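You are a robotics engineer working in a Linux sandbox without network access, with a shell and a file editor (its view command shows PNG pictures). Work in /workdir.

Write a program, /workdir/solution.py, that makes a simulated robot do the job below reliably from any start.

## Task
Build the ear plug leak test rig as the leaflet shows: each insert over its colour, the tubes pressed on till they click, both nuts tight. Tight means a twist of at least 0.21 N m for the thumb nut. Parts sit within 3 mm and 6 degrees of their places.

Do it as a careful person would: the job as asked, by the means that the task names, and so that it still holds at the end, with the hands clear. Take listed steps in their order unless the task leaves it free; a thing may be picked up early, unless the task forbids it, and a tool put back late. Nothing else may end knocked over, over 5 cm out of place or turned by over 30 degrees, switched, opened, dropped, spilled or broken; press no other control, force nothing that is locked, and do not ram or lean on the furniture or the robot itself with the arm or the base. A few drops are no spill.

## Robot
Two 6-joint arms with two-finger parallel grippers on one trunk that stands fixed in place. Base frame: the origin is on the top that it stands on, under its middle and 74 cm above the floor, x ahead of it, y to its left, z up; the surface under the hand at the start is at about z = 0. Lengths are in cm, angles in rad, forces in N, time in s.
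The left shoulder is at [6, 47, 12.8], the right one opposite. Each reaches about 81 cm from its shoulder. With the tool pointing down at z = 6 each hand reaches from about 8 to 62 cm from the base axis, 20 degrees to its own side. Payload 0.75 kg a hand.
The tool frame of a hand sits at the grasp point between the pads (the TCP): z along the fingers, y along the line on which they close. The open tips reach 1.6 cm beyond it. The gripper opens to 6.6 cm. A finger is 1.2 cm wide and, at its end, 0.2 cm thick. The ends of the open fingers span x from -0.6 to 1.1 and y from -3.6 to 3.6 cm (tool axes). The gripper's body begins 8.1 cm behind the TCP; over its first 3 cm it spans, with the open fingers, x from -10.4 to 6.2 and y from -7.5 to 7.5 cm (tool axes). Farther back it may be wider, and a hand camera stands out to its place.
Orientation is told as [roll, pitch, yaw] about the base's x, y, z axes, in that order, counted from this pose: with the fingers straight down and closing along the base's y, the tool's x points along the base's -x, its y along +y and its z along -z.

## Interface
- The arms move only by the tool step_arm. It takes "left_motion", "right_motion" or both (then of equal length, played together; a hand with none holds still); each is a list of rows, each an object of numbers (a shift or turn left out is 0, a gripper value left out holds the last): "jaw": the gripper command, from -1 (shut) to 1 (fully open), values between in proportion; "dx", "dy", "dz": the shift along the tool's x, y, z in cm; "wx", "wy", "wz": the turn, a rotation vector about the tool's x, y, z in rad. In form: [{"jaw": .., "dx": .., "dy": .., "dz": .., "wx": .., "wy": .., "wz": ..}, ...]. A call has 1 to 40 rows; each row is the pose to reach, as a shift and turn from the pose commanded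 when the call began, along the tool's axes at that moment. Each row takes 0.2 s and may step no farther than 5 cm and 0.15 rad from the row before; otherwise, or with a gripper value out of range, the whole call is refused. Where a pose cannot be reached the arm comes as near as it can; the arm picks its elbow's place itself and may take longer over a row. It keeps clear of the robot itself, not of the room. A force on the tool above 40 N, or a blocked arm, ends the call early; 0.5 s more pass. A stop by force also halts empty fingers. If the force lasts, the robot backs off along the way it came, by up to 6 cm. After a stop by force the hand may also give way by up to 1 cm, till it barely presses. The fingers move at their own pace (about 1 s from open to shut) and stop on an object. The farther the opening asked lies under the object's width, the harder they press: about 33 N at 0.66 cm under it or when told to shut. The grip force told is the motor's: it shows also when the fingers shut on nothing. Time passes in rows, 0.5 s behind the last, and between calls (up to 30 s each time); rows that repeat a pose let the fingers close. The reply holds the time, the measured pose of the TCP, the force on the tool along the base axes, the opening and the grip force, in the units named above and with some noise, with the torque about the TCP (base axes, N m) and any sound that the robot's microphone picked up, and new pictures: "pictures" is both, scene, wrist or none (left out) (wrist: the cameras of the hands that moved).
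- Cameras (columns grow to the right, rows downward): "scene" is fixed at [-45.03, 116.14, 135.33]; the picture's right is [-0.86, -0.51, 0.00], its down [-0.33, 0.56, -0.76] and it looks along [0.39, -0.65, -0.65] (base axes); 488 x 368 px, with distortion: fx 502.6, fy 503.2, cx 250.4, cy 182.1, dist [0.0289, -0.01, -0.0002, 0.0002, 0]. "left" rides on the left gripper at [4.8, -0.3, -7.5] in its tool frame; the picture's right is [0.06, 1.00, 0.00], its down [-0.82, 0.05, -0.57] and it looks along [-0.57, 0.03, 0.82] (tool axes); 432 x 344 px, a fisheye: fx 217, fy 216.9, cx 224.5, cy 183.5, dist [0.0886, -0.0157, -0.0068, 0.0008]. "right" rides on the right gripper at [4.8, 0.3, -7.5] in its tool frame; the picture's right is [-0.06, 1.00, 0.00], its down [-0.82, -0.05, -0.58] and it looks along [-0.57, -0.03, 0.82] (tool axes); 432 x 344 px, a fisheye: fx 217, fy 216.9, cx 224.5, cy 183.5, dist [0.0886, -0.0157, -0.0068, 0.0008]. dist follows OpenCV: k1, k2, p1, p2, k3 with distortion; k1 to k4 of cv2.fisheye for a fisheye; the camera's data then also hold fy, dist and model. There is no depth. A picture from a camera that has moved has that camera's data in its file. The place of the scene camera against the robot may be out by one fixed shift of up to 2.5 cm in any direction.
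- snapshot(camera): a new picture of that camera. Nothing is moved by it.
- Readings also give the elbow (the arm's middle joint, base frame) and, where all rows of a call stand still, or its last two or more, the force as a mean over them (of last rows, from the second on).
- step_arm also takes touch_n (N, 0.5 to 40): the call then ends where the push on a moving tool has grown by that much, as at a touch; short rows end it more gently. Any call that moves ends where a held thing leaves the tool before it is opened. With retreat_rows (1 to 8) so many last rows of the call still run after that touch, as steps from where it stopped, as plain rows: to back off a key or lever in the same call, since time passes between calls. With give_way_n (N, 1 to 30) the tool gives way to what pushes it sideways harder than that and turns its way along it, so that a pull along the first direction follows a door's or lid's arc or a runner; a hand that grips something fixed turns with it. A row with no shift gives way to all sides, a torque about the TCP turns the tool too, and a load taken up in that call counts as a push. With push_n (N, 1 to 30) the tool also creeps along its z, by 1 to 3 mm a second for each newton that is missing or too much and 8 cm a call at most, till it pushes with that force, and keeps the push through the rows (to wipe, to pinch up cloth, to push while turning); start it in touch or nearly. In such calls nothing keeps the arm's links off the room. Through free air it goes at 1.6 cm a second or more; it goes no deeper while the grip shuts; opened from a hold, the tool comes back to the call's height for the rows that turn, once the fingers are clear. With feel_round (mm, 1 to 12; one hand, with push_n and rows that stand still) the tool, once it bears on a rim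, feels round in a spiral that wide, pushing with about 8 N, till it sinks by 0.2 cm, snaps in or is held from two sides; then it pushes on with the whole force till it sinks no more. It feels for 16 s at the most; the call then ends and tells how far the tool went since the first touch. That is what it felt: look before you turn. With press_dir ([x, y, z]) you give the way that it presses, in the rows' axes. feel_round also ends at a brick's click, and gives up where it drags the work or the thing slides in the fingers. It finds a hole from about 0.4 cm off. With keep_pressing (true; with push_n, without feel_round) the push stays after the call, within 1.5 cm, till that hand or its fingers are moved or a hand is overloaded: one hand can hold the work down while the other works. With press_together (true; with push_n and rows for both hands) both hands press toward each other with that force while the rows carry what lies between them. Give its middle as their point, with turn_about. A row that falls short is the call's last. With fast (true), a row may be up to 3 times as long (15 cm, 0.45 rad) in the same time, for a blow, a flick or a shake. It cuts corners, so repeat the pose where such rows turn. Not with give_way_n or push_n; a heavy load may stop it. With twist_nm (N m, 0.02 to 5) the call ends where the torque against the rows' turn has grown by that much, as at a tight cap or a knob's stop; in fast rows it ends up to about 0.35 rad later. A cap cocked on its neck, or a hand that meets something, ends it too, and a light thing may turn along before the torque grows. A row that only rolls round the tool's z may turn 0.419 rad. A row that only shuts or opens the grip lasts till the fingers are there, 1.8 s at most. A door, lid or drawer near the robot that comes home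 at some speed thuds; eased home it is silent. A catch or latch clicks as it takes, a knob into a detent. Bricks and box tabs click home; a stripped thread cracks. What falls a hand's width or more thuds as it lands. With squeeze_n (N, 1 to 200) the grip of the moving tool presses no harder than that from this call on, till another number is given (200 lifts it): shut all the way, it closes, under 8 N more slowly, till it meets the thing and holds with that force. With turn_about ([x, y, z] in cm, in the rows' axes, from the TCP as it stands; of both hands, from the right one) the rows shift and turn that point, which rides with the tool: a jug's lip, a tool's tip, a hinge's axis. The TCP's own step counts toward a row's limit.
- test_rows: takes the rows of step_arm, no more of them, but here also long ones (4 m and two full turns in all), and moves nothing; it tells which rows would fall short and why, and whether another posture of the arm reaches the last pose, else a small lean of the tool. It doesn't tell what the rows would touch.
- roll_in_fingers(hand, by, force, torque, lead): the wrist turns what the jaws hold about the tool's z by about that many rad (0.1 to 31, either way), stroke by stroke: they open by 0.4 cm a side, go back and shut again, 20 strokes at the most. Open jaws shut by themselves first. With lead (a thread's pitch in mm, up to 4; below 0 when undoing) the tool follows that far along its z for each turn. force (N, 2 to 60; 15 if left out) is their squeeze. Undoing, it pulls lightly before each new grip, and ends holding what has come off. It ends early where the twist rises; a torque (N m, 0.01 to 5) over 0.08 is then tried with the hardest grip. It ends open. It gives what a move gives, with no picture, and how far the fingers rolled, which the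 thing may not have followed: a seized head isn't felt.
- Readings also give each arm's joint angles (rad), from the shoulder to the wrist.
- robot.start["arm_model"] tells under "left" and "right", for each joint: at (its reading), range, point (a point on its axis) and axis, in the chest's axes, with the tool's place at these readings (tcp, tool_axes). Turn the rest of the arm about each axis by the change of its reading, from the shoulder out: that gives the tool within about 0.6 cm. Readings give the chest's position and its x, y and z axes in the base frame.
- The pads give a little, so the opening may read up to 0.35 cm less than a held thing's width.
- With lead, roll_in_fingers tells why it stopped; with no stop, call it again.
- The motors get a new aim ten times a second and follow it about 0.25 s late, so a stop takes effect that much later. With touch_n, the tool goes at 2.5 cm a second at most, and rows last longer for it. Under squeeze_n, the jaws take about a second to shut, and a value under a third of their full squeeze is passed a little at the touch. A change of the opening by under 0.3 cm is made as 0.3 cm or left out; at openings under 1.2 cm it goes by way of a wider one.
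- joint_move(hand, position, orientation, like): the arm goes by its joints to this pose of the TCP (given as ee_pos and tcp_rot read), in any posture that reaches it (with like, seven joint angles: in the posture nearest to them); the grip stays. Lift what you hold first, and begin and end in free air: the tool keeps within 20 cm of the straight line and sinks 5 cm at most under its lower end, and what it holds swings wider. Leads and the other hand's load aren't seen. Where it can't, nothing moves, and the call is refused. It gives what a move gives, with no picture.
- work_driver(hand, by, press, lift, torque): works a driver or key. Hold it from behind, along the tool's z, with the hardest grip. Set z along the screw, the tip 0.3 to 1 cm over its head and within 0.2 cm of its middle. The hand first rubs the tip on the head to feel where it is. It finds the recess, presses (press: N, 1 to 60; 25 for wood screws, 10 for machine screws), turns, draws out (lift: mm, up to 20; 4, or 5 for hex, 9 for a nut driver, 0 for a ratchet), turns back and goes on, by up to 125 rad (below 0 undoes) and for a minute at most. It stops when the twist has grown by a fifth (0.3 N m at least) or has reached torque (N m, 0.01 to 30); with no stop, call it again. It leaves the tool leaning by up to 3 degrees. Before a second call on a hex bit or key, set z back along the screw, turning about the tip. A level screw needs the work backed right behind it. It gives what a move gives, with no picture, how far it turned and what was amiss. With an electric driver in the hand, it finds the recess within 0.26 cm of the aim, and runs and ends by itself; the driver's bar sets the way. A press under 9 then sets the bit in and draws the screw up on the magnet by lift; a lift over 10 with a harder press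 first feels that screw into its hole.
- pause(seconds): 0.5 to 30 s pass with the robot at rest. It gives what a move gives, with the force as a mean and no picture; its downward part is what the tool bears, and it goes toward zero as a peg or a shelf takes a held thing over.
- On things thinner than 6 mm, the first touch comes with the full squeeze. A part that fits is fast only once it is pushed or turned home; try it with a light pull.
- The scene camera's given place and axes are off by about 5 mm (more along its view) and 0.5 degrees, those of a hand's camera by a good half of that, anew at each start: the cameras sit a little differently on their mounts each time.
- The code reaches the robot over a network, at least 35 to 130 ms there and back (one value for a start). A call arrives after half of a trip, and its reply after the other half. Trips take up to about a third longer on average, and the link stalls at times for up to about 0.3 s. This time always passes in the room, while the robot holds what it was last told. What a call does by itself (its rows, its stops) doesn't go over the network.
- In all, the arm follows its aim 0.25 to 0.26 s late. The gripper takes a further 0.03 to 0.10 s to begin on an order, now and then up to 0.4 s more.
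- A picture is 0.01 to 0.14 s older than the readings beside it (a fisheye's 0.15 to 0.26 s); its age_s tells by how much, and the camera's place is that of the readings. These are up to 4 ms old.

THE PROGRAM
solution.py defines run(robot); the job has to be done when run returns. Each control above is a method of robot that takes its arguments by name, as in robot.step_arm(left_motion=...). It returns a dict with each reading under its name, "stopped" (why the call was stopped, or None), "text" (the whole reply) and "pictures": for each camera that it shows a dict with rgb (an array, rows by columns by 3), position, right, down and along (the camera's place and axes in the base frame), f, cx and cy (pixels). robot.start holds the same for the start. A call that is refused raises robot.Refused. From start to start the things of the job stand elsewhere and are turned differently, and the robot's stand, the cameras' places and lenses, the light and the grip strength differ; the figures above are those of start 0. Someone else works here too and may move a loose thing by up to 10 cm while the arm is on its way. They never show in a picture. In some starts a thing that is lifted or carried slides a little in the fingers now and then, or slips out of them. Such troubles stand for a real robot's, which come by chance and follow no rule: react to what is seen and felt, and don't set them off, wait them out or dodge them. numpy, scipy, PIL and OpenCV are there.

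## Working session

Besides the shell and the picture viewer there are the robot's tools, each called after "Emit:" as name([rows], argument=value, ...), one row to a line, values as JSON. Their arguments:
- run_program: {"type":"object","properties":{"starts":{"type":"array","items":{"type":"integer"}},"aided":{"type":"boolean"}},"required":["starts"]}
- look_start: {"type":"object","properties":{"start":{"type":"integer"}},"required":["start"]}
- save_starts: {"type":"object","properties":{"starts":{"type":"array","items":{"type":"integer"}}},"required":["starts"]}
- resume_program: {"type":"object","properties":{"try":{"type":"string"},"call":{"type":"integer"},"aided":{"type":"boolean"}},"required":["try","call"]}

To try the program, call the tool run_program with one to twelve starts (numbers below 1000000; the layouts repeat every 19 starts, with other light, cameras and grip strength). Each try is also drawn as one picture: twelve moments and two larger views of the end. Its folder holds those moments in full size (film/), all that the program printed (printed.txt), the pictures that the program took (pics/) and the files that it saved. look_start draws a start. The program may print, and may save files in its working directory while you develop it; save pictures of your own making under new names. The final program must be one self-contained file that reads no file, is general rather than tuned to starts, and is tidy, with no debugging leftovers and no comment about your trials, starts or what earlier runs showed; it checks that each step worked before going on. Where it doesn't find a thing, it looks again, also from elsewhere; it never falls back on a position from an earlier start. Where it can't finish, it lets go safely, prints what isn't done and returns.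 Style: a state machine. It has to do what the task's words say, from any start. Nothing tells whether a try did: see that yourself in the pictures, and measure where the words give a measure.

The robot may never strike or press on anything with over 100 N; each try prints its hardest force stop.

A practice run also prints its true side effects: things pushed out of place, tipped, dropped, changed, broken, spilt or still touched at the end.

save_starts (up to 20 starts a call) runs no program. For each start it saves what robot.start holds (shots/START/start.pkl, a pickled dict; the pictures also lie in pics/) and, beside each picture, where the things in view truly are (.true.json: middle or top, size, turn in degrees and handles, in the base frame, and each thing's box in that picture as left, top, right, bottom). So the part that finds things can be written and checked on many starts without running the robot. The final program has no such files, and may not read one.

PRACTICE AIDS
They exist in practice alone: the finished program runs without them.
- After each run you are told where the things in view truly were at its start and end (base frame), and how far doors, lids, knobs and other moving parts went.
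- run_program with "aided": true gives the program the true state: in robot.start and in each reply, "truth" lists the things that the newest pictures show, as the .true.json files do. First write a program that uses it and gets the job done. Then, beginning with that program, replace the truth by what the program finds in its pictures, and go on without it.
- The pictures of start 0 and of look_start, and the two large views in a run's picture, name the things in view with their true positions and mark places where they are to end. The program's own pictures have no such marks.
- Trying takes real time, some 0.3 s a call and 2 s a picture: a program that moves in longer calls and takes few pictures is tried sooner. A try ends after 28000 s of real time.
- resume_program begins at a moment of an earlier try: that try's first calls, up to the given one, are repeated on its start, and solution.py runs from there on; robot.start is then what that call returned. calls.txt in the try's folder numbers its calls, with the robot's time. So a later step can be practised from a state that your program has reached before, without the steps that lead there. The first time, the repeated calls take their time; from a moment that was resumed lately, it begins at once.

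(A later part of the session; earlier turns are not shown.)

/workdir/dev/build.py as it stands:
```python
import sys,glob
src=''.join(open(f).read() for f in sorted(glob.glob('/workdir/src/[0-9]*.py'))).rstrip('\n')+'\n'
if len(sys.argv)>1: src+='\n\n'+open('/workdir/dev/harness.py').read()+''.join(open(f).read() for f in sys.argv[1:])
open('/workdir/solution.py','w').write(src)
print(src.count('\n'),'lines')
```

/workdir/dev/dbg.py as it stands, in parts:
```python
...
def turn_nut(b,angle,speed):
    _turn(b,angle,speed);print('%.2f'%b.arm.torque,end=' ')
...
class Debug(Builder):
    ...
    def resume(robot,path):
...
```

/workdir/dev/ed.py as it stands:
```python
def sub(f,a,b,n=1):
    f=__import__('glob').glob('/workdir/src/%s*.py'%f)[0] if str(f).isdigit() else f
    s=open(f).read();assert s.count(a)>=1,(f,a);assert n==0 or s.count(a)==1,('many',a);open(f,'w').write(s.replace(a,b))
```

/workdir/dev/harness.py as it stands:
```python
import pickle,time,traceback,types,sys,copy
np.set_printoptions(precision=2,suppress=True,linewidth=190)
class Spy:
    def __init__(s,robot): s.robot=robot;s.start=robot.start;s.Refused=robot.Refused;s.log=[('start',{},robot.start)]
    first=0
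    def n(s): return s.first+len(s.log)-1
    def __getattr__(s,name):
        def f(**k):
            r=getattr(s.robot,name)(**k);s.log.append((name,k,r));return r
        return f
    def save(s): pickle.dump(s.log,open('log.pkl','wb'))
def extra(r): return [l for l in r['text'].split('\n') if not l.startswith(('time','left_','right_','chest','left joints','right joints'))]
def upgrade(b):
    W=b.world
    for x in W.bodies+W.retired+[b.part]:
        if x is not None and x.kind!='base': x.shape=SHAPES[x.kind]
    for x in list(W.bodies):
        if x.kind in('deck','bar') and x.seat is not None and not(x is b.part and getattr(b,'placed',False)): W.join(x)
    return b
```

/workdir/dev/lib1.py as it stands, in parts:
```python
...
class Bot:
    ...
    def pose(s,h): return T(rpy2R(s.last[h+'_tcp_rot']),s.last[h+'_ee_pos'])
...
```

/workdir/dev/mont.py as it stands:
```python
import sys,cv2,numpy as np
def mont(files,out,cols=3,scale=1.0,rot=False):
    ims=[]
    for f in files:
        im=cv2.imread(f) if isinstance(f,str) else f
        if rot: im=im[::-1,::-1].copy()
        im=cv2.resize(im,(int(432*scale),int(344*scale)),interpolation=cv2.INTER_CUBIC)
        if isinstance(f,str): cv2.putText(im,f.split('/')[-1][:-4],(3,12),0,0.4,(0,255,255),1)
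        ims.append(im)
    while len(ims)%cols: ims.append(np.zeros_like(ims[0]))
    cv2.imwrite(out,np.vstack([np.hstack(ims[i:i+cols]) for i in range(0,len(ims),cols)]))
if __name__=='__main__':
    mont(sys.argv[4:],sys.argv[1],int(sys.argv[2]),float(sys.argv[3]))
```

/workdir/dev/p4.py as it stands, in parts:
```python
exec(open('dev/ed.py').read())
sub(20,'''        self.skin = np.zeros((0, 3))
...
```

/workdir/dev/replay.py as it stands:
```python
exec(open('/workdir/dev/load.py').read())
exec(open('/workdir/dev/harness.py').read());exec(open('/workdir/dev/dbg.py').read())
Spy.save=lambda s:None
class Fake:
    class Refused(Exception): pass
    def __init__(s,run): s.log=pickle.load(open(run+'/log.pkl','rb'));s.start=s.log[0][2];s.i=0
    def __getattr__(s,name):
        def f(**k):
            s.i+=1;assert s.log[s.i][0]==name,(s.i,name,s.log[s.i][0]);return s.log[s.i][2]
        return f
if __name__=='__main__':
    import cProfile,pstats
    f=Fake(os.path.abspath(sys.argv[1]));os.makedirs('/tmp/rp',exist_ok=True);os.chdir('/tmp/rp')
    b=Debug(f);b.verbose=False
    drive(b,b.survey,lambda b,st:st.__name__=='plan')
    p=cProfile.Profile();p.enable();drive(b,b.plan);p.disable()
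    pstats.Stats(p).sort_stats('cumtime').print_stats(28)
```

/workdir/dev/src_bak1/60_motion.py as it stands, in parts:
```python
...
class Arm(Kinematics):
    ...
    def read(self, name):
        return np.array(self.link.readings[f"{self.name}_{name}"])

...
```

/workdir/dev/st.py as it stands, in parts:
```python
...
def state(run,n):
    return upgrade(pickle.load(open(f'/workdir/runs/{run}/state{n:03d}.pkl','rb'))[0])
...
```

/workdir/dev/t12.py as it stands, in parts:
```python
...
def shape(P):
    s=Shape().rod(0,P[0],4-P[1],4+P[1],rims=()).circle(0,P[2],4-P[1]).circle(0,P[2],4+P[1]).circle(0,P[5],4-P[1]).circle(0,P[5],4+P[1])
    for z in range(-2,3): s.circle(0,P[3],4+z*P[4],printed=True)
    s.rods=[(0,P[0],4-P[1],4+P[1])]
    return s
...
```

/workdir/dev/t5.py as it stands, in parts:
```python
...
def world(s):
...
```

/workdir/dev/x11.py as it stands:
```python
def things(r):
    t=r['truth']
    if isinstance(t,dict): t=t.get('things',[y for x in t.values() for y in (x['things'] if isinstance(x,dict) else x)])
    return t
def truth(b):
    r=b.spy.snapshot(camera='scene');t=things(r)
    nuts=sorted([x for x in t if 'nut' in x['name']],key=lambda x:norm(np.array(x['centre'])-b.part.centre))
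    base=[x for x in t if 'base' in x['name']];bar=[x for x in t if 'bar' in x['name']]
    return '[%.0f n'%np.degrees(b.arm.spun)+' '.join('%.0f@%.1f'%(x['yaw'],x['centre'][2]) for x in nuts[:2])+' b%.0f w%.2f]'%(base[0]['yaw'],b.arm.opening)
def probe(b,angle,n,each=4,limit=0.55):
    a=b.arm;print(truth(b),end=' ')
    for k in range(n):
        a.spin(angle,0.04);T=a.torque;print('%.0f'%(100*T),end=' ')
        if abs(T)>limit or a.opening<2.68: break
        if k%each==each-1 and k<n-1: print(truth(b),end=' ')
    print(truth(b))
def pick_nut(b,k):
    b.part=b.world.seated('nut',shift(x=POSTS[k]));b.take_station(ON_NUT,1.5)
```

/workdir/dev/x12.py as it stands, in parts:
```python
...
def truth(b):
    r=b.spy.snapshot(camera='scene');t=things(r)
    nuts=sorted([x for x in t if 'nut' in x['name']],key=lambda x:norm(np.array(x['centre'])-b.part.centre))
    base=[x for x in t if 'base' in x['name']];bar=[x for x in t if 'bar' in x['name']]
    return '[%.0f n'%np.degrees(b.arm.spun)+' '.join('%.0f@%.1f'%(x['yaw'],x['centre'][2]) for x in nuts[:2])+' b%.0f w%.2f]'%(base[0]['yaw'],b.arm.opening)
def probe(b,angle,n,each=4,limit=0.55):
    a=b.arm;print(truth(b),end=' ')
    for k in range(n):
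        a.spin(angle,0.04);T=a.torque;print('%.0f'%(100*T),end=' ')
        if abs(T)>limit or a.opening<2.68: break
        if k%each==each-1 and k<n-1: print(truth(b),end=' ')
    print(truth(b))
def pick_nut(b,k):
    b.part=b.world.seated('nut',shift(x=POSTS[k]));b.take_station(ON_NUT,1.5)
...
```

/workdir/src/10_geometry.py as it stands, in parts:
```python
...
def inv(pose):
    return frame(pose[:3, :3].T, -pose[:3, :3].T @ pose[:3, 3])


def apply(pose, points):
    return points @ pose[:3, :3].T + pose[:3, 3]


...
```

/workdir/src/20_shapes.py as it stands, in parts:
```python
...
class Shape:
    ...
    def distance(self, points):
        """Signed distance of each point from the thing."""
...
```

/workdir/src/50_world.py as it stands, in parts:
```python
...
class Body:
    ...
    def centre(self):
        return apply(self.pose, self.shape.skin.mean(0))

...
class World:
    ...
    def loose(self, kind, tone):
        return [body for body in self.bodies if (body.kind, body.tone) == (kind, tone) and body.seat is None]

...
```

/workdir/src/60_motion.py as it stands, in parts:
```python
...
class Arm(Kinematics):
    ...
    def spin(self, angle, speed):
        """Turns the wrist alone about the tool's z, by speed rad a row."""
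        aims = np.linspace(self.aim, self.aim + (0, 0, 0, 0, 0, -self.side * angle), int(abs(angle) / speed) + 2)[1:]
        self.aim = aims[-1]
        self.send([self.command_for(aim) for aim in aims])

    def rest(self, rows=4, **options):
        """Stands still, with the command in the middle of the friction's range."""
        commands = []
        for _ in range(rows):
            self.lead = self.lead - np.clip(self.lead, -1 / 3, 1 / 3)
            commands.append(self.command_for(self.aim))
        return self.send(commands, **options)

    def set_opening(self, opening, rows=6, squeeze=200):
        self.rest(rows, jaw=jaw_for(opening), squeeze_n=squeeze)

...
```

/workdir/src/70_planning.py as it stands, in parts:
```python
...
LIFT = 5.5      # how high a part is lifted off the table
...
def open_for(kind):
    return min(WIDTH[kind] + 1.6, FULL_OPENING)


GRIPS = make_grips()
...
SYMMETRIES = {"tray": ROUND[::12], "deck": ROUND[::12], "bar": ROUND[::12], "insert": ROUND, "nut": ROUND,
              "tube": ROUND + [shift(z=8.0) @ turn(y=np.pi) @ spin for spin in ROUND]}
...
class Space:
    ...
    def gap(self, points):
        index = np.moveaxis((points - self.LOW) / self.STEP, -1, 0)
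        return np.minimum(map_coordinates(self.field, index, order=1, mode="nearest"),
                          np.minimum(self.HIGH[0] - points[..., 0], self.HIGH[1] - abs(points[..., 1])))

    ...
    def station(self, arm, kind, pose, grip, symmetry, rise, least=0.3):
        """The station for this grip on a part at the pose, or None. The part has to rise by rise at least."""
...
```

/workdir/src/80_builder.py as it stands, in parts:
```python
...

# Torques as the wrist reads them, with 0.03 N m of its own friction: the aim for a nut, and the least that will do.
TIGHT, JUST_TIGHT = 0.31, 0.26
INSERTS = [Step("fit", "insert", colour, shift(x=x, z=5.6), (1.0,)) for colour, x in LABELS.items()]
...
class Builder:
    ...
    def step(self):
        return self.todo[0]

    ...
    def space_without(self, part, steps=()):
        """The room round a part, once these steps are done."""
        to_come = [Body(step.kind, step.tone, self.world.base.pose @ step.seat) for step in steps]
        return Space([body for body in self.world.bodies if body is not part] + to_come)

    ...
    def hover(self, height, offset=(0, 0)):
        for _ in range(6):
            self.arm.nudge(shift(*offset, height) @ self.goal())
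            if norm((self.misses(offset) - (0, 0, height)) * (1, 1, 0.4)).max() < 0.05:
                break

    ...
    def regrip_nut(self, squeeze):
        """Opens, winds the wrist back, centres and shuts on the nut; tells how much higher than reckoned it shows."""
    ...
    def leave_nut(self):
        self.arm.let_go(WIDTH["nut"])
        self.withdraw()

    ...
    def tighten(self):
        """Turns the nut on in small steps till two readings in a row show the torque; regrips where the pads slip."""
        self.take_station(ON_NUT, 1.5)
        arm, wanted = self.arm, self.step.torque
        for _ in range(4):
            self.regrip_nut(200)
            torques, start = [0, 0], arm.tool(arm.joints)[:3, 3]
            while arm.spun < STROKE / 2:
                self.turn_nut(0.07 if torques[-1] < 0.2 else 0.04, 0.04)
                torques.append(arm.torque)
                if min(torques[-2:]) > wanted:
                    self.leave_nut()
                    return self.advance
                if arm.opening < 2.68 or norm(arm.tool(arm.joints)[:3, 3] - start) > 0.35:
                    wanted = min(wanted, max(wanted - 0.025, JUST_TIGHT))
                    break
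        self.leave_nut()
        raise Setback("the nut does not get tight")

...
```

Emit:
resume_program(try="060_start84", call=760, aided=true)

```text
start 84: the program ran to its end; ended at 2067 s after 211 calls; force stops 0; side effects: none; picture: runs/064_start84/film.png
truly, at the start (base frame, cm): leak rig base middle [31.9, -7.9, 9.5], turned -88.0 degrees; drip tray middle [22.5, -9.0, 1.3], turned -90.0 degrees; deck plate middle [26.2, 11.2, 0.5], turned 8.0 degrees; canal insert middle [42.7, -17.2, 2.2], turned -153.0 degrees; canal insert middle [38.9, -26.4, 2.2], turned -15.0 degrees; canal insert middle [27.9, 24.5, 2.2], turned 68.0 degrees; clamp bar middle [34.4, -38.4, 0.6], turned -9.0 degrees; water tube middle [27.4, -27.4, 1.5], turned -51.0 degrees; water tube middle [11.4, -29.5, 1.5], turned 131.0 degrees; water tube middle [15.1, -22.4, 1.5], turned -80.0 degrees; thumb nut middle [13.4, -14.4, 0.8], turned -53.0 degrees; thumb nut middle [9.6, 6.2, 0.8], turned 91.0 degrees; teal swim shirt middle [33.3, 57.0, 3.0], its own corners (two of the hem, then the upper outer ends) [[25.6, 59.1, 0.2], [32.2, 54.1, 0.5], [32.1, 48.4, 0.1], [27.8, 65.9, 0.1]], the middle of its top edge [43.2, 54.5, 0.9], 18% lying open; leak rig leaflet middle [57.9, -4.0, 13.3], turned -91.0 degrees
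truly, at the end (base frame, cm): leak rig base middle [31.8, -6.4, 9.5], turned -88.0 degrees; drip tray middle [31.8, -6.6, 2.9], turned -89.0 degrees; deck plate middle [31.8, -6.5, 6.1], turned 91.0 degrees; canal insert middle [31.7, -1.3, 7.8], turned 20.0 degrees; canal insert middle [31.8, -6.5, 7.8], turned 40.0 degrees; canal insert middle [32.0, -11.7, 7.8], turned 68.0 degrees; clamp bar middle [31.9, -6.4, 16.4], turned 92.0 degrees; water tube middle [32.0, -11.7, 11.8], turned 17.0 degrees; water tube middle [31.8, -6.5, 11.8], turned -119.0 degrees; water tube middle [31.7, -1.3, 11.8], turned 47.0 degrees; thumb nut middle [32.1, -16.2, 17.7], turned 145.0 degrees; thumb nut middle [31.5, 3.4, 17.7], turned -69.0 degrees; teal swim shirt middle [33.3, 57.0, 3.0], its own corners (two of the hem, then the upper outer ends) [[25.6, 59.1, 0.2], [32.2, 54.1, 0.5], [32.1, 48.4, 0.1], [27.8, 65.9, 0.1]], the middle of its top edge [43.2, 54.5, 0.9], 18% lying open; leak rig leaflet middle [57.9, -4.0, 13.3], turned -91.0 degrees
[{'name': 'clamp bar', 'centre': [32.0, -6.4, 16.4], 'size': [22.4, 4.0, 1.2], 'yaw': 92.0, 'tilt': 0, 'foot_top_z': [15.8, 17.1]}, {'name': 'thumb nut', 'centre': [32.3, -16.2, 17.7], 'size': [3.0, 2.9, 1.5], 'yaw': -178.0, 'tilt': 0, 'foot_top_z': [17.0, 18.5]}, {'name': 'thumb nut', 'centre': [31.6, 3.4, 17.8], 'size': [3.0, 2.9, 1.5], 'yaw': -165.0, 'tilt': 0, 'foot_top_z': [17.1, 18.6]}]
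nut 0
   #766 look Bl
[-143 n-165@17.8 -178@17.7 b-88 w2.81] 5 7 3 2 8 10 [-48 n99@17.8 -178@17.7 b-88 w2.78]
nut 1
   #789 look B
[-143 n-178@17.7 98@17.8 b-88 w2.83] 14 12 15 17 20 26 25 23 28 24 26 [-100 n148@17.7 98@17.8 b-88 w2.76]
nut 0
   #814 look Bl
[-143 n99@17.8 147@17.7 b-88 w2.88] 11 9 11 14 12 14 15 13 12 12 9 11 12 18 11 17 12 16 15 15 13 17 19 17 20 20 17 16 22 25 25 26 33 31 19 13 0 11 23 38 [-30 n6@17.8 147@17.7 b-88 w2.76]
back
[-30 n6@17.8 147@17.7 b-88 w2.76] -17 -30 -35 -32 -31 [-38 n13@17.8 148@17.7 b-88 w2.76] -36 -34 -36 -35 -36 [-50 n23@17.8 148@17.7 b-88 w2.76] -38 -38 -34 -37 -37 [-61 n34@17.8 149@17.7 b-87 w2.76] -36 -40 -38 -38 -34 [-73 n44@17.8 148@17.7 b-87 w2.78]
again
   #887 look l
[-144 n45@17.8 148@17.7 b-87 w2.76] 30 28 36 30 30 36 39 41 37 36 40 42 38 40 40 37 32 35 36 30 36 37 38 32 36 35 37 42 38 37 39 34 37 39 42 39 45 46 43 41 44 50 [-25 n-68@17.7 148@17.7 b-88 w2.78]
nut 1
   #943 look B
[-143 n148@17.7 -68@17.7 b-88 w2.81] 12 17 30 31 42 46 54 49 47 43 26 23 13 10 [-111 n145@17.7 -69@17.7 b-88 w2.71]
```

```bash
cd /workdir && cat dev/x11.py > dev/x12.py; cat >> dev/x12.py <<'E'
def undo(b,n):
    a=b.arm;b.regrip_nut(200);a.set_opening(open_for('nut'),3);a.spin(4.6,0.4);a.set_opening(0,6,200);probe(b,-0.06,n,each=10,limit=0.6)
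def run(robot):
    b,st=Debug.resume(robot,'/workdir/runs/060_start84/state843.pkl')
    print('nut 0');pick_nut(b,0);undo(b,60);b.leave_nut()
    print('nut 1');pick_nut(b,1);undo(b,30);b.leave_nut()
E
python dev/build.py dev/dbg.py dev/x12.py
```

```text
2237 lines
```

Emit:
resume_program(try="060_start84", call=843, aided=true)

```text
start 84: the program ran to its end; ended at 2049 s after 139 calls; force stops 0; side effects: none; picture: runs/065_start84/film.png
truly, at the start (base frame, cm): leak rig base middle [31.9, -7.9, 9.5], turned -88.0 degrees; drip tray middle [22.5, -9.0, 1.3], turned -90.0 degrees; deck plate middle [26.2, 11.2, 0.5], turned 8.0 degrees; canal insert middle [42.7, -17.2, 2.2], turned -153.0 degrees; canal insert middle [38.9, -26.4, 2.2], turned -15.0 degrees; canal insert middle [27.9, 24.5, 2.2], turned 68.0 degrees; clamp bar middle [34.4, -38.4, 0.6], turned -9.0 degrees; water tube middle [27.4, -27.4, 1.5], turned -51.0 degrees; water tube middle [11.4, -29.5, 1.5], turned 131.0 degrees; water tube middle [15.1, -22.4, 1.5], turned -80.0 degrees; thumb nut middle [13.4, -14.4, 0.8], turned -53.0 degrees; thumb nut middle [9.6, 6.2, 0.8], turned 91.0 degrees; teal swim shirt middle [33.3, 57.0, 3.0], its own corners (two of the hem, then the upper outer ends) [[25.6, 59.1, 0.2], [32.2, 54.1, 0.5], [32.1, 48.4, 0.1], [27.8, 65.9, 0.1]], the middle of its top edge [43.2, 54.5, 0.9], 18% lying open; leak rig leaflet middle [57.9, -4.0, 13.3], turned -91.0 degrees
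truly, at the end (base frame, cm): leak rig base middle [32.0, -6.4, 9.5], turned -88.0 degrees; drip tray middle [32.0, -6.6, 2.9], turned -88.0 degrees; deck plate middle [32.1, -6.5, 6.1], turned 92.0 degrees; canal insert middle [31.9, -1.3, 7.8], turned 20.0 degrees; canal insert middle [32.0, -6.5, 7.8], turned 40.0 degrees; canal insert middle [32.2, -11.7, 7.8], turned 68.0 degrees; clamp bar middle [32.1, -6.4, 16.4], turned 92.0 degrees; water tube middle [32.2, -11.7, 11.8], turned 17.0 degrees; water tube middle [32.0, -6.5, 11.8], turned -118.0 degrees; water tube middle [31.9, -1.3, 11.8], turned 47.0 degrees; thumb nut middle [32.4, -16.2, 17.8], turned -76.0 degrees; thumb nut middle [31.7, 3.4, 17.8], turned 164.0 degrees; teal swim shirt middle [33.3, 57.0, 3.0], its own corners (two of the hem, then the upper outer ends) [[25.6, 59.1, 0.2], [32.2, 54.1, 0.5], [32.1, 48.4, 0.1], [27.8, 65.9, 0.1]], the middle of its top edge [43.2, 54.5, 0.9], 18% lying open; leak rig leaflet middle [57.9, -4.0, 13.3], turned -91.0 degrees
nut 0
   #847 look Bl
[121 n-44@17.7 -178@17.7 b-88 w2.83] -28 -20 -25 -25 -25 -21 -26 -22 -26 -24 [88 n-10@17.7 -178@17.7 b-88 w2.83] -27 -27 -24 -27 -25 -23 -23 -22 -26 -26 [53 n24@17.8 -178@17.7 b-88 w2.81] -25 -7 -10 -13 -6 -13 -10 -8 -7 -11 [18 n60@17.8 -178@17.7 b-88 w2.81] -8 -11 -9 -8 -12 -10 -12 -4 -9 -8 [-16 n95@17.8 -178@17.7 b-88 w2.78] -6 -7 -8 -4 -8 -8 -9 -7 -6 -3 [-51 n130@17.8 -178@17.7 b-88 w2.78] -6 -7 -6 -9 -3 -3 -8 -6 -5 -6 [-85 n165@17.8 -178@17.7 b-88 w2.78]
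nut 1
   #933 look B
[120 n-177@17.7 164@17.8 b-88 w2.76] -14 -12 -9 -15 -8 -8 -9 -11 -5 -7 [87 n-144@17.7 165@17.8 b-88 w2.76] -8 -6 -7 -6 -7 -1 -7 -3 -7 -3 [52 n-110@17.8 164@17.8 b-88 w2.76] -5 -3 -4 -4 -6 -6 -2 -4 -5 -3 [18 n-76@17.8 164@17.8 b-88 w2.76]
```

```bash
cd /workdir && cat dev/x11.py > dev/x12.py; cat >> dev/x12.py <<'E'
def undo(b,n):
    a=b.arm;b.regrip_nut(200);a.set_opening(open_for('nut'),3);a.spin(2.6,0.4);a.set_opening(0,6,200);print('back',end=' ');probe(b,-0.05,n,each=20,limit=0.6)
def fwd(b,aim):
    a=b.arm;b.regrip_nut(200);print('fwd',truth(b),end=' ');T=[0]
    while a.spun<2.4:
        a.spin(0.05,0.04);T.append(a.torque);print('%.0f'%(100*T[-1]),end=' ')
        if min(T[-2:])>aim or a.opening<2.68: break
    print(truth(b))
def run(robot):
    b,st=Debug.resume(robot,'/workdir/runs/060_start84/state843.pkl')
    print('nut 1');pick_nut(b,1);undo(b,12);fwd(b,0.40);undo(b,12);fwd(b,0.40);b.leave_nut()
    print('nut 0');pick_nut(b,0);undo(b,10);fwd(b,0.40);undo(b,12);b.leave_nut()
E
python dev/build.py dev/dbg.py dev/x12.py
```

```text
2243 lines
```

Emit:
resume_program(try="060_start84", call=843, aided=true)

```text
start 84: the program ran to its end; ended at 2138 s after 201 calls; force stops 0; side effects: none; picture: runs/066_start84/film.png
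truly, at the start (base frame, cm): leak rig base middle [31.9, -7.9, 9.5], turned -88.0 degrees; drip tray middle [22.5, -9.0, 1.3], turned -90.0 degrees; deck plate middle [26.2, 11.2, 0.5], turned 8.0 degrees; canal insert middle [42.7, -17.2, 2.2], turned -153.0 degrees; canal insert middle [38.9, -26.4, 2.2], turned -15.0 degrees; canal insert middle [27.9, 24.5, 2.2], turned 68.0 degrees; clamp bar middle [34.4, -38.4, 0.6], turned -9.0 degrees; water tube middle [27.4, -27.4, 1.5], turned -51.0 degrees; water tube middle [11.4, -29.5, 1.5], turned 131.0 degrees; water tube middle [15.1, -22.4, 1.5], turned -80.0 degrees; thumb nut middle [13.4, -14.4, 0.8], turned -53.0 degrees; thumb nut middle [9.6, 6.2, 0.8], turned 91.0 degrees; teal swim shirt middle [33.3, 57.0, 3.0], its own corners (two of the hem, then the upper outer ends) [[25.6, 59.1, 0.2], [32.2, 54.1, 0.5], [32.1, 48.4, 0.1], [27.8, 65.9, 0.1]], the middle of its top edge [43.2, 54.5, 0.9], 18% lying open; leak rig leaflet middle [57.9, -4.0, 13.3], turned -91.0 degrees
truly, at the end (base frame, cm): leak rig base middle [31.9, -6.4, 9.5], turned -88.0 degrees; drip tray middle [31.9, -6.6, 2.9], turned -88.0 degrees; deck plate middle [31.9, -6.5, 6.1], turned 92.0 degrees; canal insert middle [31.7, -1.3, 7.8], turned 20.0 degrees; canal insert middle [31.9, -6.5, 7.8], turned 40.0 degrees; canal insert middle [32.1, -11.7, 7.8], turned 69.0 degrees; clamp bar middle [31.9, -6.4, 16.4], turned 92.0 degrees; water tube middle [32.1, -11.7, 11.8], turned 18.0 degrees; water tube middle [31.9, -6.5, 11.8], turned -118.0 degrees; water tube middle [31.7, -1.3, 11.8], turned 47.0 degrees; thumb nut middle [32.3, -16.2, 17.7], turned 160.0 degrees; thumb nut middle [31.5, 3.3, 17.7], turned -36.0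 degrees; leak rig leaflet middle [57.9, -4.0, 13.3], turned -91.0 degrees
nut 1
   #849 look B
back [5 n-178@17.7 -44@17.7 b-88 w2.81] -38 -31 -27 -29 -29 -24 -26 -25 -27 -25 -24 -21 [-28 n-145@17.7 -44@17.7 b-88 w2.81]
   #872 look B
fwd [-143 n-145@17.7 -44@17.7 b-88 w2.88] 23 12 8 15 27 36 40 43 [-122 n-151@17.7 -44@17.7 b-88 w2.76]
   #891 look B
back [6 n-151@17.7 -44@17.7 b-88 w2.88] -26 -24 -24 -26 -18 -15 -13 -15 -14 -13 -13 -13 [-27 n-118@17.8 -44@17.7 b-88 w2.88]
   #913 look B
fwd [-144 n-118@17.8 -44@17.7 b-88 w2.88] 15 13 18 17 18 19 18 18 24 21 22 24 24 25 20 19 25 25 22 29 23 23 24 24 30 29 27 27 29 39 36 30 21 5 11 18 27 42 50 [-35 n159@17.7 -44@17.7 b-88 w2.78]
nut 0
   #970 look Bl
back [6 n-44@17.7 159@17.7 b-88 w2.88] -28 -33 -29 -27 -31 -29 -26 -31 -27 -24 [-21 n-18@17.7 160@17.7 b-88 w2.88]
   #995 look Bl
fwd [-144 n-17@17.7 160@17.7 b-88 w2.83] 30 29 31 35 35 34 33 37 37 36 38 41 39 37 41 39 44 43 [-94 n-67@17.7 160@17.7 b-88 w2.83]
   #1020 look Bl
back [6 n-67@17.7 160@17.7 b-88 w2.76] -38 -32 -36 -33 -37 -32 -33 -29 -30 -32 -31 -36 [-27 n-36@17.7 160@17.7 b-88 w2.76]
```

```bash
cd /workdir && python - <<'E'
exec(open('dev/ed.py').read())
sub(80,'''# Torques as the wrist reads them, with 0.03 N m of its own friction: the aim for a nut, and the least that will do.
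TIGHT, JUST_TIGHT = 0.31, 0.26''','''# Torques as the wrist reads them: the aim for a nut, and the least that will do. The wrist's own friction is
# 0.03 N m of that, and a nut resists undoing with about four fifths of the rest.
TIGHT, JUST_TIGHT = 0.39, 0.32''')
sub(80,'''        for _ in range(4):
            self.regrip_nut(200)''','''        for _ in range(6):
            self.regrip_nut(200)''')
sub(80,'''self.turn_nut(0.07 if torques[-1] < 0.2 else 0.04, 0.04)''','''self.turn_nut(0.07 if torques[-1] < 0.25 else 0.04, 0.04)''')
E
for r in 76 77 81 83; do echo == $r; tail -n 400 runs/059_start$r/log.txt | grep -v -E "^   #|look_ahead| plan " | awk '!s[substr($0,index($0," ")+1)]++' | tail -n 22 | cut -c1-170; done
```

```text
== 76
#144 t454/502 choose fit the deck at x = 0.0
SETBACK Setback (fit the deck at x = 0.0): no grip brings the part to its place
#144 t454/503 recover fit the deck at x = 0.0
#146 t463/510 choose fit the deck at x = 0.0
#146 t463/512 recover fit the deck at x = 0.0
#148 t468/517 choose fit the deck at x = 0.0
#148 t468/518 recover fit the deck at x = 0.0
#150 t474/523 choose fit the deck at x = 0.0
#150 t474/525 recover fit the deck at x = 0.0
#152 t480/530 choose fit the deck at x = 0.0
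#152 t480/531 recover fit the deck at x = 0.0
#154 t485/536 choose fit the deck at x = 0.0
#154 t485/537 recover fit the deck at x = 0.0
#156 t491/542 choose fit the deck at x = 0.0
#156 t491/544 recover fit the deck at x = 0.0
#158 t496/548 choose fit the deck at x = 0.0
#158 t496/549 recover fit the deck at x = 0.0
#160 t502/554 choose fit the deck at x = 0.0
#160 t502/555 recover fit the deck at x = 0.0
#162 t507/560 choose fit the deck at x = 0.0
#162 t507/561 give_up fit the deck at x = 0.0
#162 t507/561 finish fit the deck at x = 0.0
== 77
#222 t652/685 choose fit the blue insert at x = -5.2
SETBACK Setback (fit the blue insert at x = -5.2): no grip brings the part to its place
#222 t652/686 recover fit the blue insert at x = -5.2
#224 t668/696 choose fit the blue insert at x = -5.2
#224 t668/697 recover fit the blue insert at x = -5.2
#226 t673/701 choose fit the blue insert at x = -5.2
#226 t673/703 recover fit the blue insert at x = -5.2
#228 t678/708 choose fit the blue insert at x = -5.2
#228 t678/709 recover fit the blue insert at x = -5.2
#230 t684/714 choose fit the blue insert at x = -5.2
#230 t684/716 recover fit the blue insert at x = -5.2
#232 t689/721 choose fit the blue insert at x = -5.2
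#232 t689/722 recover fit the blue insert at x = -5.2
#234 t695/726 choose fit the blue insert at x = -5.2
#234 t695/728 recover fit the blue insert at x = -5.2
#236 t700/732 choose fit the blue insert at x = -5.2
#236 t700/734 recover fit the blue insert at x = -5.2
#238 t706/738 choose fit the blue insert at x = -5.2
#238 t706/742 recover fit the blue insert at x = -5.2
#240 t712/747 choose fit the blue insert at x = -5.2
#240 t712/749 give_up fit the blue insert at x = -5.2
#240 t712/749 finish fit the blue insert at x = -5.2
== 81
#528 t1463/1547 recover fit the tube at x = 5.2
#530 t1472/1556 choose fit the tube at x = 5.2
#530 t1472/1557 recover fit the tube at x = 5.2
#532 t1480/1563 choose fit the tube at x = 5.2
#532 t1480/1564 recover fit the tube at x = 5.2
#534 t1485/1568 choose fit the tube at x = 5.2
#534 t1485/1570 recover fit the tube at x = 5.2
#536 t1490/1574 choose fit the tube at x = 5.2
#536 t1490/1575 recover fit the tube at x = 5.2
#538 t1496/1580 choose fit the tube at x = 5.2
#538 t1496/1581 recover fit the tube at x = 5.2
#540 t1501/1586 choose fit the tube at x = 5.2
#540 t1501/1588 recover fit the tube at x = 5.2
#542 t1507/1593 choose fit the tube at x = 5.2
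#542 t1507/1594 recover fit the tube at x = 5.2
#544 t1512/1599 choose fit the tube at x = 5.2
#544 t1512/1601 recover fit the tube at x = 5.2
#546 t1518/1605 choose fit the tube at x = 5.2
#546 t1518/1606 recover fit the tube at x = 5.2
#548 t1523/1611 choose fit the tube at x = 5.2
#548 t1523/1612 give_up fit the tube at x = 5.2
#548 t1523/1612 finish fit the tube at x = 5.2
== 83
   recognise bar [ 15.2 -46.8   0.6] {0: 0} None
   recognise bar [-10.4   7.2   0.6] {0: 0} None
   recognise bar [ 14.8 -46.4   0.6] {0: 0} None
   recognise bar [  8.  -40.    0.6] {0: 0} None
   recognise bar [ 15.6 -44.4   0.6] {0: 0} None
   recognise bar [-10.    3.2   0.6] {0: 0} None
   recognise bar [  2.4 -41.6   0.6] {0: 0} None
   recognise bar [ 13.2 -42.4   0.6] {0: 0} None
   recognise bar [  1.6 -41.2   0.6] {0: 0} None
   recognise bar [ 3.19 36.9   2.94] {23: 69} (array([ 3.19, 36.9 ,  2.94]), 'tilt 23', 1)
   recognise bar [ 3.19 36.9   2.94] {23: 0} None
   recognise bar [11.2 41.2  0.6] {0: 0} None
   recognise bar [11.2 53.2  0.6] {0: 0} None
   recognise bar [-4.4 50.   0.6] {0: 62} None
   recognise bar [ 1.6 56.4  0.6] {0: 0} None
   recognise bar [-8.4 44.   0.6] {0: 0} None
   recognise bar [ 0.4 40.8  0.6] {0: 0} None
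   recognise bar [12.8 49.2  0.6] {0: 0} None
   recognise bar [ 9.6 39.6  0.6] {0: 0} None
   recognise bar [13.2 48.   0.6] {0: 0} None
#1099 t3507/3108 give_up fit the bar at x = 0.0
#1099 t3507/3108 finish fit the bar at x = 0.0
```

```bash
cd /workdir && cat dev/x10.py; cat dev/q7.py; cat src/20_shapes.py | sed -n 95,172p
```

```text
SHARE={'tray':0.5,'deck':0.5,'insert':0.3,'tube':0.35,'bar':0.5,'nut':0.45}
def run(robot):
    b=Debug(robot);rng=np.random.default_rng(int(abs(sum(robot.start['left_force'])*1000+robot.start['right_ee_pos'][0]*7919+robot.start['pictures']['scene']['rgb'].sum()%9973)))
    b.todo=[s for s in STEPS if s.verb!='tighten'];victims={s for s in b.todo if s.verb=='fit' and rng.random()<SHARE[s.kind]};_send=Arm.send
    Debug.run_down=Builder.advance
    def send(arm,commands,jaw=None,picture=False,**o):
        if b.grip is not None and b.todo and b.step in victims and len(commands)>=8 and jaw is None and norm((arm.nominal_tool(commands[0])-arm.nominal_tool(commands[-1]))[:3,3])>4 and rng.random()<0.45:
            k=rng.integers(5,len(commands));victims.remove(b.step)
            _send(arm,commands[:k]);p=(arm.tool(arm.joints)@inv(b.grip))[:3,3]
            _send(arm,[commands[k-1]]*4,jaw=1);_send(arm,[commands[k-1]]*7,jaw=-1);arm.lose_track()
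            raise Setback('DROP at %s rig %s'%(p.round(0),apply(inv(b.world.base.pose),p)[:2].round(0)))
        return _send(arm,commands,jaw,picture,**o)
    Arm.send=send
    drive(b,b.survey,quiet=True)
exec(open('/workdir/dev/q6.py').read().split("if __name__=='__main__':\n  for run")[0])
def at(run,n):
    s=max(x for x,_ in states(run) if x<n);b=state(run,s);v=viewof(b,run,n);b.link.readings.update(logof(run)[n][2]);b.view=v;b.arm=v.arm
    if b.grip is not None: b.measure_grip(v)
    return b,v
def desc(f): return 'n%d m%.2f w%.2f c%.2f'%(f.count,f.matched,f.weakest,f.coloured)
        return np.min([norm(np.maximum(e, 0)) + np.minimum(e.max(1), 0) for e in excess], axis=0)


POSTS = (-9.8, 9.8)
POST_TOP, THREAD_END = 19.0, 16.6
NUT_START, NUT_END, LEAD = 17.75, 17.0, 0.125 / (2 * np.pi)  # where the thread takes the nut, the bar's top, cm per rad
LABELS = {"blue": -5.2, "orange": 0.0, "green": 5.2}
LABEL_Y, BASE_TOP = -3.94, 1.6


def make_shapes():
    """Each part's frame lies in the middle of its underside, with x along its long side."""
    base = Shape().box(11.76, 4.94, 1.54)
    tray = Shape().box(7.8, 2.17, 2.6).rectangle(0, 0, 7.56, 1.93, 2.6)
    deck = Shape().box(11.2, 2.5, 1.0)
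    bar = Shape().box(11.2, 2.0, 1.2)
    for x in LABELS.values():
        base.rectangle(x, LABEL_Y, 2.17, 0.88, BASE_TOP)
        deck.circle(x, 1.26, 1.0)
        bar.circle(x, 0.92, 1.2)
    for x in POSTS:
        base.rod(x, 0.88, BASE_TOP, 5.6).rod(x, 0.39, 5.6, POST_TOP, rims=())
        deck.circle(x, 0.42, 1.0)
        bar.circle(x, 0.41, 1.2)
    tray.boxes[0][1][2] = 2.45  # its dividers end below the rim
    for x in (-2.71, -2.43, 2.43, 2.71):
        tray.edge(np.outer(spread(-1.6, 1.6, 0.6), [0, 1, 0]) + [x, 0, 2.45], [0, 1, 0])
    insert = Shape().rod(0, 1.11, 0, 1.0, rims=(0,)).rod(0, 1.905, 1.0, 2.2).rod(0, 1.215, 2.2, 3.21, rims=())
    insert.circle(0, 0.78, 3.39).rod(0, 0.28, 3.39, 4.4, rims=())
    for z in (2.64, 2.82, 3.21):
        insert.circle(0, 1.22, z, fine=True)
    tube = Shape().rod(0, 1.59, 0, 8.0).circle(0, 1.25, 0).circle(0, 1.25, 8.0)
    for z in range(2, 7):
        tube.circle(0, 1.57, z, printed=True)
    nut = Shape().rod(0, 0.88, 0, 0.45, rims=(0,)).rod(0, 1.41, 0.45, 1.5, rims=(1,)).rod(0, 1.47, 0.42, 1.2, rims=(0,))
    nut.circle(0, 0.44, 0).circle(0, 0.44, 1.5)
    leaflet = Shape().rectangle(0, 14.1, 21.0, 14.1, 0)
    leaflet.boxes.append((np.array([-21.0, 0, -6.0]), np.array([21.0, 28.2, 0])))
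    leaflet.skin = box_skin((-19, 2, -0.1), (19, 26, 0), 3.0)
    return {"base": base, "tray": tray, "deck": deck, "insert": insert, "tube": tube, "bar": bar, "nut": nut,
            "leaflet": leaflet}


SHAPES = make_shapes()
WIDTH = {"tray": 4.4, "deck": 5.0, "bar": 4.0, "insert": 3.8, "tube": 3.2, "nut": 2.9}  # between the fingers

FINGERTIP = np.array([0.15, 0.0, 1.7])  # the middle of the fingers' ends, in the tool's frame
# Cross sections of a finger along the tool's z: z, x from, x to, y from, y to (y from the pad).
FINGER = np.array([[1.7, -0.4, 0.7, 0.0, 0.22], [0.0, -0.95, 1.1, 0.12, 0.87], [-2.0, -1.5, 1.62, 0.25, 1.52],
                   [-4.0, -2.15, 2.1, 0.4, 2.2], [-5.3, -2.55, 2.9, 0.45, 2.65], [-6.4, -2.1, 2.1, 0.5, 2.6],
                   [-8.1, -1.9, 2.0, 0.5, 2.65]])
# The rest of the hand: rail, motor, bracket and its box, camera, wrist.
HAND_BOXES = [((-3.6, -7.5, -10.6), (2.7, 7.5, -8.1)), ((-4.0, -3.2, -13.6), (2.0, 3.2, -10.6)),
              ((-7.0, -2.0, -13.5), (-4.0, 2.0, -10.8)), ((-11.2, -2.7, -13.5), (-7.0, 2.7, -9.3)),
              ((2.7, -1.0, -9.2), (6.2, 1.0, -6.9)), ((-3.6, -3.6, -22.0), (3.6, 3.6, -13.6))]
HAND_SKIN = np.vstack([box_skin(low, high, 1.3) for low, high in HAND_BOXES])
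HAND_MIDDLES, HAND_HALVES = np.mean(HAND_BOXES, axis=1), np.ptp(HAND_BOXES, axis=1) / 2
POST_CORES = np.array([(x, 0, z) for x in POSTS for z in np.arange(POST_TOP - 0.2, 8, -0.7)])


def finger_sections():
    """Points round each cross section of one finger, from the tip back."""
    sections = []
    for z in spread(FINGER[-1, 0], FINGER[0, 0], 0.7)[::-1]:
        x0, x1, y0, y1 = (np.interp(-z, -FINGER[:, 0], FINGER[:, k]) for k in range(1, 5))
        sections.append([(x, y, z) for x in np.linspace(x0, x1, 5) for y in (y0, y1)])
    return np.array(sections)


FINGER_SECTIONS = finger_sections()


def fingers(opening):
    """The sections of both fingers in the tool's frame."""
    one = FINGER_SECTIONS + [0, opening / 2, 0]
    return np.array([one, one * [1, -1, 1]])
```

```bash
cd /workdir && cat dev/q6.py | head -40; cat dev/q4.py | head -30; ls runs/059_start76/v14*.jpg runs/059_start77/v22*.jpg runs/059_start81/v52*.jpg runs/059_start83/v5[89]*.jpg runs/059_start83/v60*.jpg; grep -n -E "DROP" runs/059_start{76,77,81,83}/log.txt | cut -c1-150
```

```text
exec(open('/workdir/dev/st.py').read())
def states(run):
    return [(int(w[0][1:]),w[2]) for w in (l.split() for l in open(f'/workdir/runs/{run}/log.txt')) if len(w)>2 and w[0][0]=='#' and w[1][0]=='t' and '/' in w[1]]
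import re as _re
def states(run):
    return [(int(a),b) for a,b in _re.findall(r'#(\d+) t\d+/\d+ (\w+)',open(f'/workdir/runs/{run}/log.txt').read())]
if __name__=='__main__':
  for run in sys.argv[1:]:
    S=states(run);L=logof(run)
    for (s,nm),(e,_) in zip(S,S[1:]):
        if nm not in('run_down','tighten'): continue
        b=state(run,s);o=[];ang=0;prev=None
        if nm=='tighten': b.part=min([x for x in b.world.bodies if x.kind=='nut'],key=lambda x:norm((x.seat-b.step.seat)[:3,3]))
        for n in range(s+1,e+1):
            r=L[n][2];arm=[a for a in b.arms if a.name+'_motion' in L[n][1] or L[n][1].get('hand')==a.name][0];b.arm=arm;b.link.readings.update(r)
            if prev is not None and arm.squeezing and prev[1]: d=arm.spun-prev[0];ang+=d;b.sink_nut(LEAD*d)
            prev=arm.spun,arm.squeezing
            if r.get('pictures') and nm=='run_down':
                b.view=viewof(b,run,n);b.world.update(b.view);p=b.fit_part(0.3)
                o.append('--' if p is None else '%.0f'%((p[2,3]-b.part.pose[2,3])*100))
        print(run[-2:],nm[:3],b.step.seat[0,3],'%.1f rad'%ang,' '.join(o))
        if run.endswith('40') and s>660: break
    _logs.clear()
exec(open('/workdir/dev/st.py').read())
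def topdown(b,name='dev/m.png',k=8):
    o=np.full((130*k,90*k,3),255,np.uint8);P=lambda p:(int((70-p[0])*k),int((p[1]+65)*k))[::-1]
    o=np.full((90*k,130*k,3),255,np.uint8);P=lambda p:(int((65-p[1])*k),int((70-p[0])*k))
    for sh,pose in FIXTURES+[(x.shape,x.pose) for x in b.world.bodies]:
        for p in apply(pose,sh.skin): cv2.circle(o,P(p),1,(int(p[2]*10)%256,0,200),-1)
    cv2.imwrite(name,o)
if __name__=='__main__':
    run=sys.argv[1];n=max(int(f[-7:-4]) for f in glob.glob(f'/workdir/runs/{run}/state*.pkl'));b=state(run,n);topdown(b)
runs/059_start76/v144.jpg
runs/059_start76/v146.jpg
runs/059_start76/v148.jpg
runs/059_start77/v222.jpg
runs/059_start77/v224.jpg
runs/059_start77/v226.jpg
runs/059_start77/v228.jpg
runs/059_start81/v528.jpg
runs/059_start83/v582.jpg
runs/059_start83/v585.jpg
runs/059_start83/v587.jpg
runs/059_start83/v592.jpg
runs/059_start83/v595.jpg
runs/059_start83/v598.jpg
runs/059_start83/v601.jpg
runs/059_start83/v604.jpg
runs/059_start83/v607.jpg
runs/059_start76/log.txt:31:SETBACK Setback (fit the deck at x = 0.0): DROP at [43. 10. 21.] rig [-9. 12.]
runs/059_start77/log.txt:80:SETBACK Setback (fit the blue insert at x = -5.2): DROP at [33.  1. 13.] rig [-5. -4.]
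runs/059_start81/log.txt:9:SETBACK Setback (fit the tray at x = 0.0): DROP at [19. -0.  5.] rig [1. 9.]
runs/059_start81/log.txt:43:SETBACK Setback (fit the deck at x = 0.0): DROP at [16. 32.  5.] rig [33. 13.]
runs/059_start81/log.txt:170:SETBACK Setback (fit the tube at x = -5.2): DROP at [ 38. -10.  17.] rig [ -8. -10.]
runs/059_start83/log.txt:9:SETBACK Setback (fit the tray at x = 0.0): DROP at [ 18. -11.   3.] rig [  7. -10.]
runs/059_start83/log.txt:44:SETBACK Setback (fit the deck at x = 0.0): DROP at [30. 34.  5.] rig [-38.   2.]
runs/059_start83/log.txt:196:SETBACK Setback (fit the tube at x = 5.2): DROP at [22. -2. 22.] rig [-2. -6.]
runs/059_start83/log.txt:253:SETBACK Setback (fit the bar at x = 0.0): DROP at [ 20. -13.  19.] rig [ 9. -8.]
```

```bash
cd /workdir && cat dev/st.py | head -30; python dev/mont.py dev/m.png 3 0.5 runs/059_start76/v144.jpg runs/059_start76/v146.jpg runs/059_start77/v222.jpg runs/059_start81/v528.jpg runs/059_start83/v592.jpg runs/059_start83/v595.jpg
```

```text
exec(open('/workdir/dev/replay.py').read().split("if __name__")[0])
import types
_m=types.ModuleType('<run_path>');_m.__dict__.update(globals());sys.modules['<run_path>']=_m
_logs={}
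def state(run,n):
    return upgrade(pickle.load(open(f'/workdir/runs/{run}/state{n:03d}.pkl','rb'))[0])
def logof(run):
    if run not in _logs:
        L=pickle.load(open(f'/workdir/runs/{run}/log.pkl','rb'));first=min(int(f[-7:-4]) for f in glob.glob(f'/workdir/runs/{run}/state*.pkl'));_logs[run]={first+i:x for i,x in enumerate(L)}
    return _logs[run]
def viewof(b,run,n):
    r=logof(run)[n][2];arm=[a for a in b.arms if a.name in r['pictures']][0];v=View(arm,r);v.classify(b.table_colour);return v
def draw(v,items,box=None,k=3,gamma=0.7):
    o=cv2.resize((255*(v.lens['rgb'][...,::-1]/255.)**gamma).astype(np.uint8),None,fx=k,fy=k,interpolation=cv2.INTER_CUBIC)
    for s,p in items:
        f=Fitter(v,s,'grey',p,p,np.ones(6));_,_,pr,px,nm,_=f.edges(p)
        if not len(px): continue
        off,fd=v.find_edges(px,nm,pr,2)
        for u,a,b_ in zip(px,off,fd): cv2.circle(o,tuple((((u+.5)*k-.5)*16).astype(int)),22,(0,255,255) if b_ and abs(a)<1 else (255,0,255),-1,cv2.LINE_AA,4)
    return o if box is None else o[box[1]*k:box[3]*k,box[0]*k:box[2]*k]
```

View /workdir/dev/m.png

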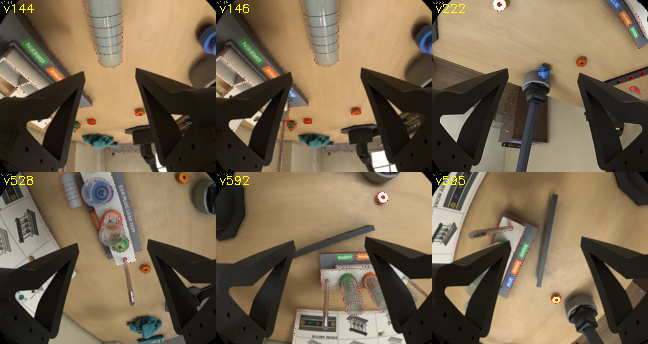

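```bash
cd /workdir && cat > dev/q14.py <<'E'
exec(open('/workdir/dev/q7.py').read())
for run,n in (('059_start76',144),('059_start77',222),('059_start81',528)):
    b=state(run,n);print(run,b.step,'base',b.world.base.pose[:2,3].round(1),round(np.degrees(np.arctan2(b.world.base.pose[1,0],b.world.base.pose[0,0]))),b.world.unfound)
    for p in b.world.loose(b.step.kind,b.step.tone):
        print('  part',p.centre.round(1),'x',p.pose[:3,0].round(2),'z',p.pose[:3,2].round(2),p.fallen,len(p.sightings))
        sp=b.space_without(p)
        print('  gap',sp.gap(apply(p.pose,p.shape.skin)).min().round(2),'near',[(x.kind,x.centre.round(0).tolist()) for x in b.world.bodies if x is not p and x.shape.distance(apply(inv(x.pose),apply(p.pose,p.shape.skin))).min()<2])
        for least in (0.3,0.0,-0.3):
            r=[(a.name,round(float(np.degrees(np.arctan2(-g[0,2],-g[2,2]))))) for _,g in GRIPS[p.kind] for a in b.arms if any(sp.station(a,p.kind,p.pose,g,s,LIFT,least=least) for s in SYMMETRIES[p.kind])]
            print('   least',least,len(r),r[:6])
E
python dev/q14.py; grep -n "recognise" runs/059_start76/log.txt | head -5 | cut -c1-150; grep -A1 "truly, at the end" runs/059_start76/printed.txt | head -3 | cut -c1-300;  python dev/mont.py dev/m.png 3 0.5 $(ls runs/059_start76/v1[0-3]*.jpg | tail -6)
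```

```text
059_start76 fit the deck at x = 0.0 base [32.4 -0.9] -80 []
  part [44.7 11.6  2.4] x [-0.2  -0.98 -0.  ] z [-0.78  0.16  0.6 ] True 6
  gap -0.25 near [('tube', [48.0, 8.0, 2.0])]
   least 0.3 0 []
   least 0.0 0 []
   least -0.3 0 []
059_start77 fit the blue insert at x = -5.2 base [36.8 -3.7] -91 []
  part [7.1 1.6 1.5] x [-0.4  -0.36 -0.84] z [ 0.63  0.56 -0.54] False 3
  gap -0.06 near []
   least 0.3 0 []
   least 0.0 2 [('left', -80), ('left', 60)]
   least -0.3 2 [('left', -80), ('left', 60)]
059_start81 fit the tube at x = 5.2 base [28.1 -1.6] 88 []
  part [ 34.8 -10.7   1.2] x [-0.   -0.24 -0.97] z [-0.19 -0.95  0.23] True 2
  gap 0.24 near [('base', [28.0, -2.0, 5.0])]
   least 0.3 0 []
   least 0.0 0 []
   least -0.3 0 []
37:   recognise deck [45.2 12.   0.5] {0: 0} None
38:   recognise deck [47.2 20.8  0.5] {0: 0} None
40:   recognise deck [45.2 12.   0.5] {0: 0} None
41:   recognise deck [47.2 20.8  0.5] {0: 0} None
43:   recognise deck [45.2 12.   0.5] {0: 0} None
```

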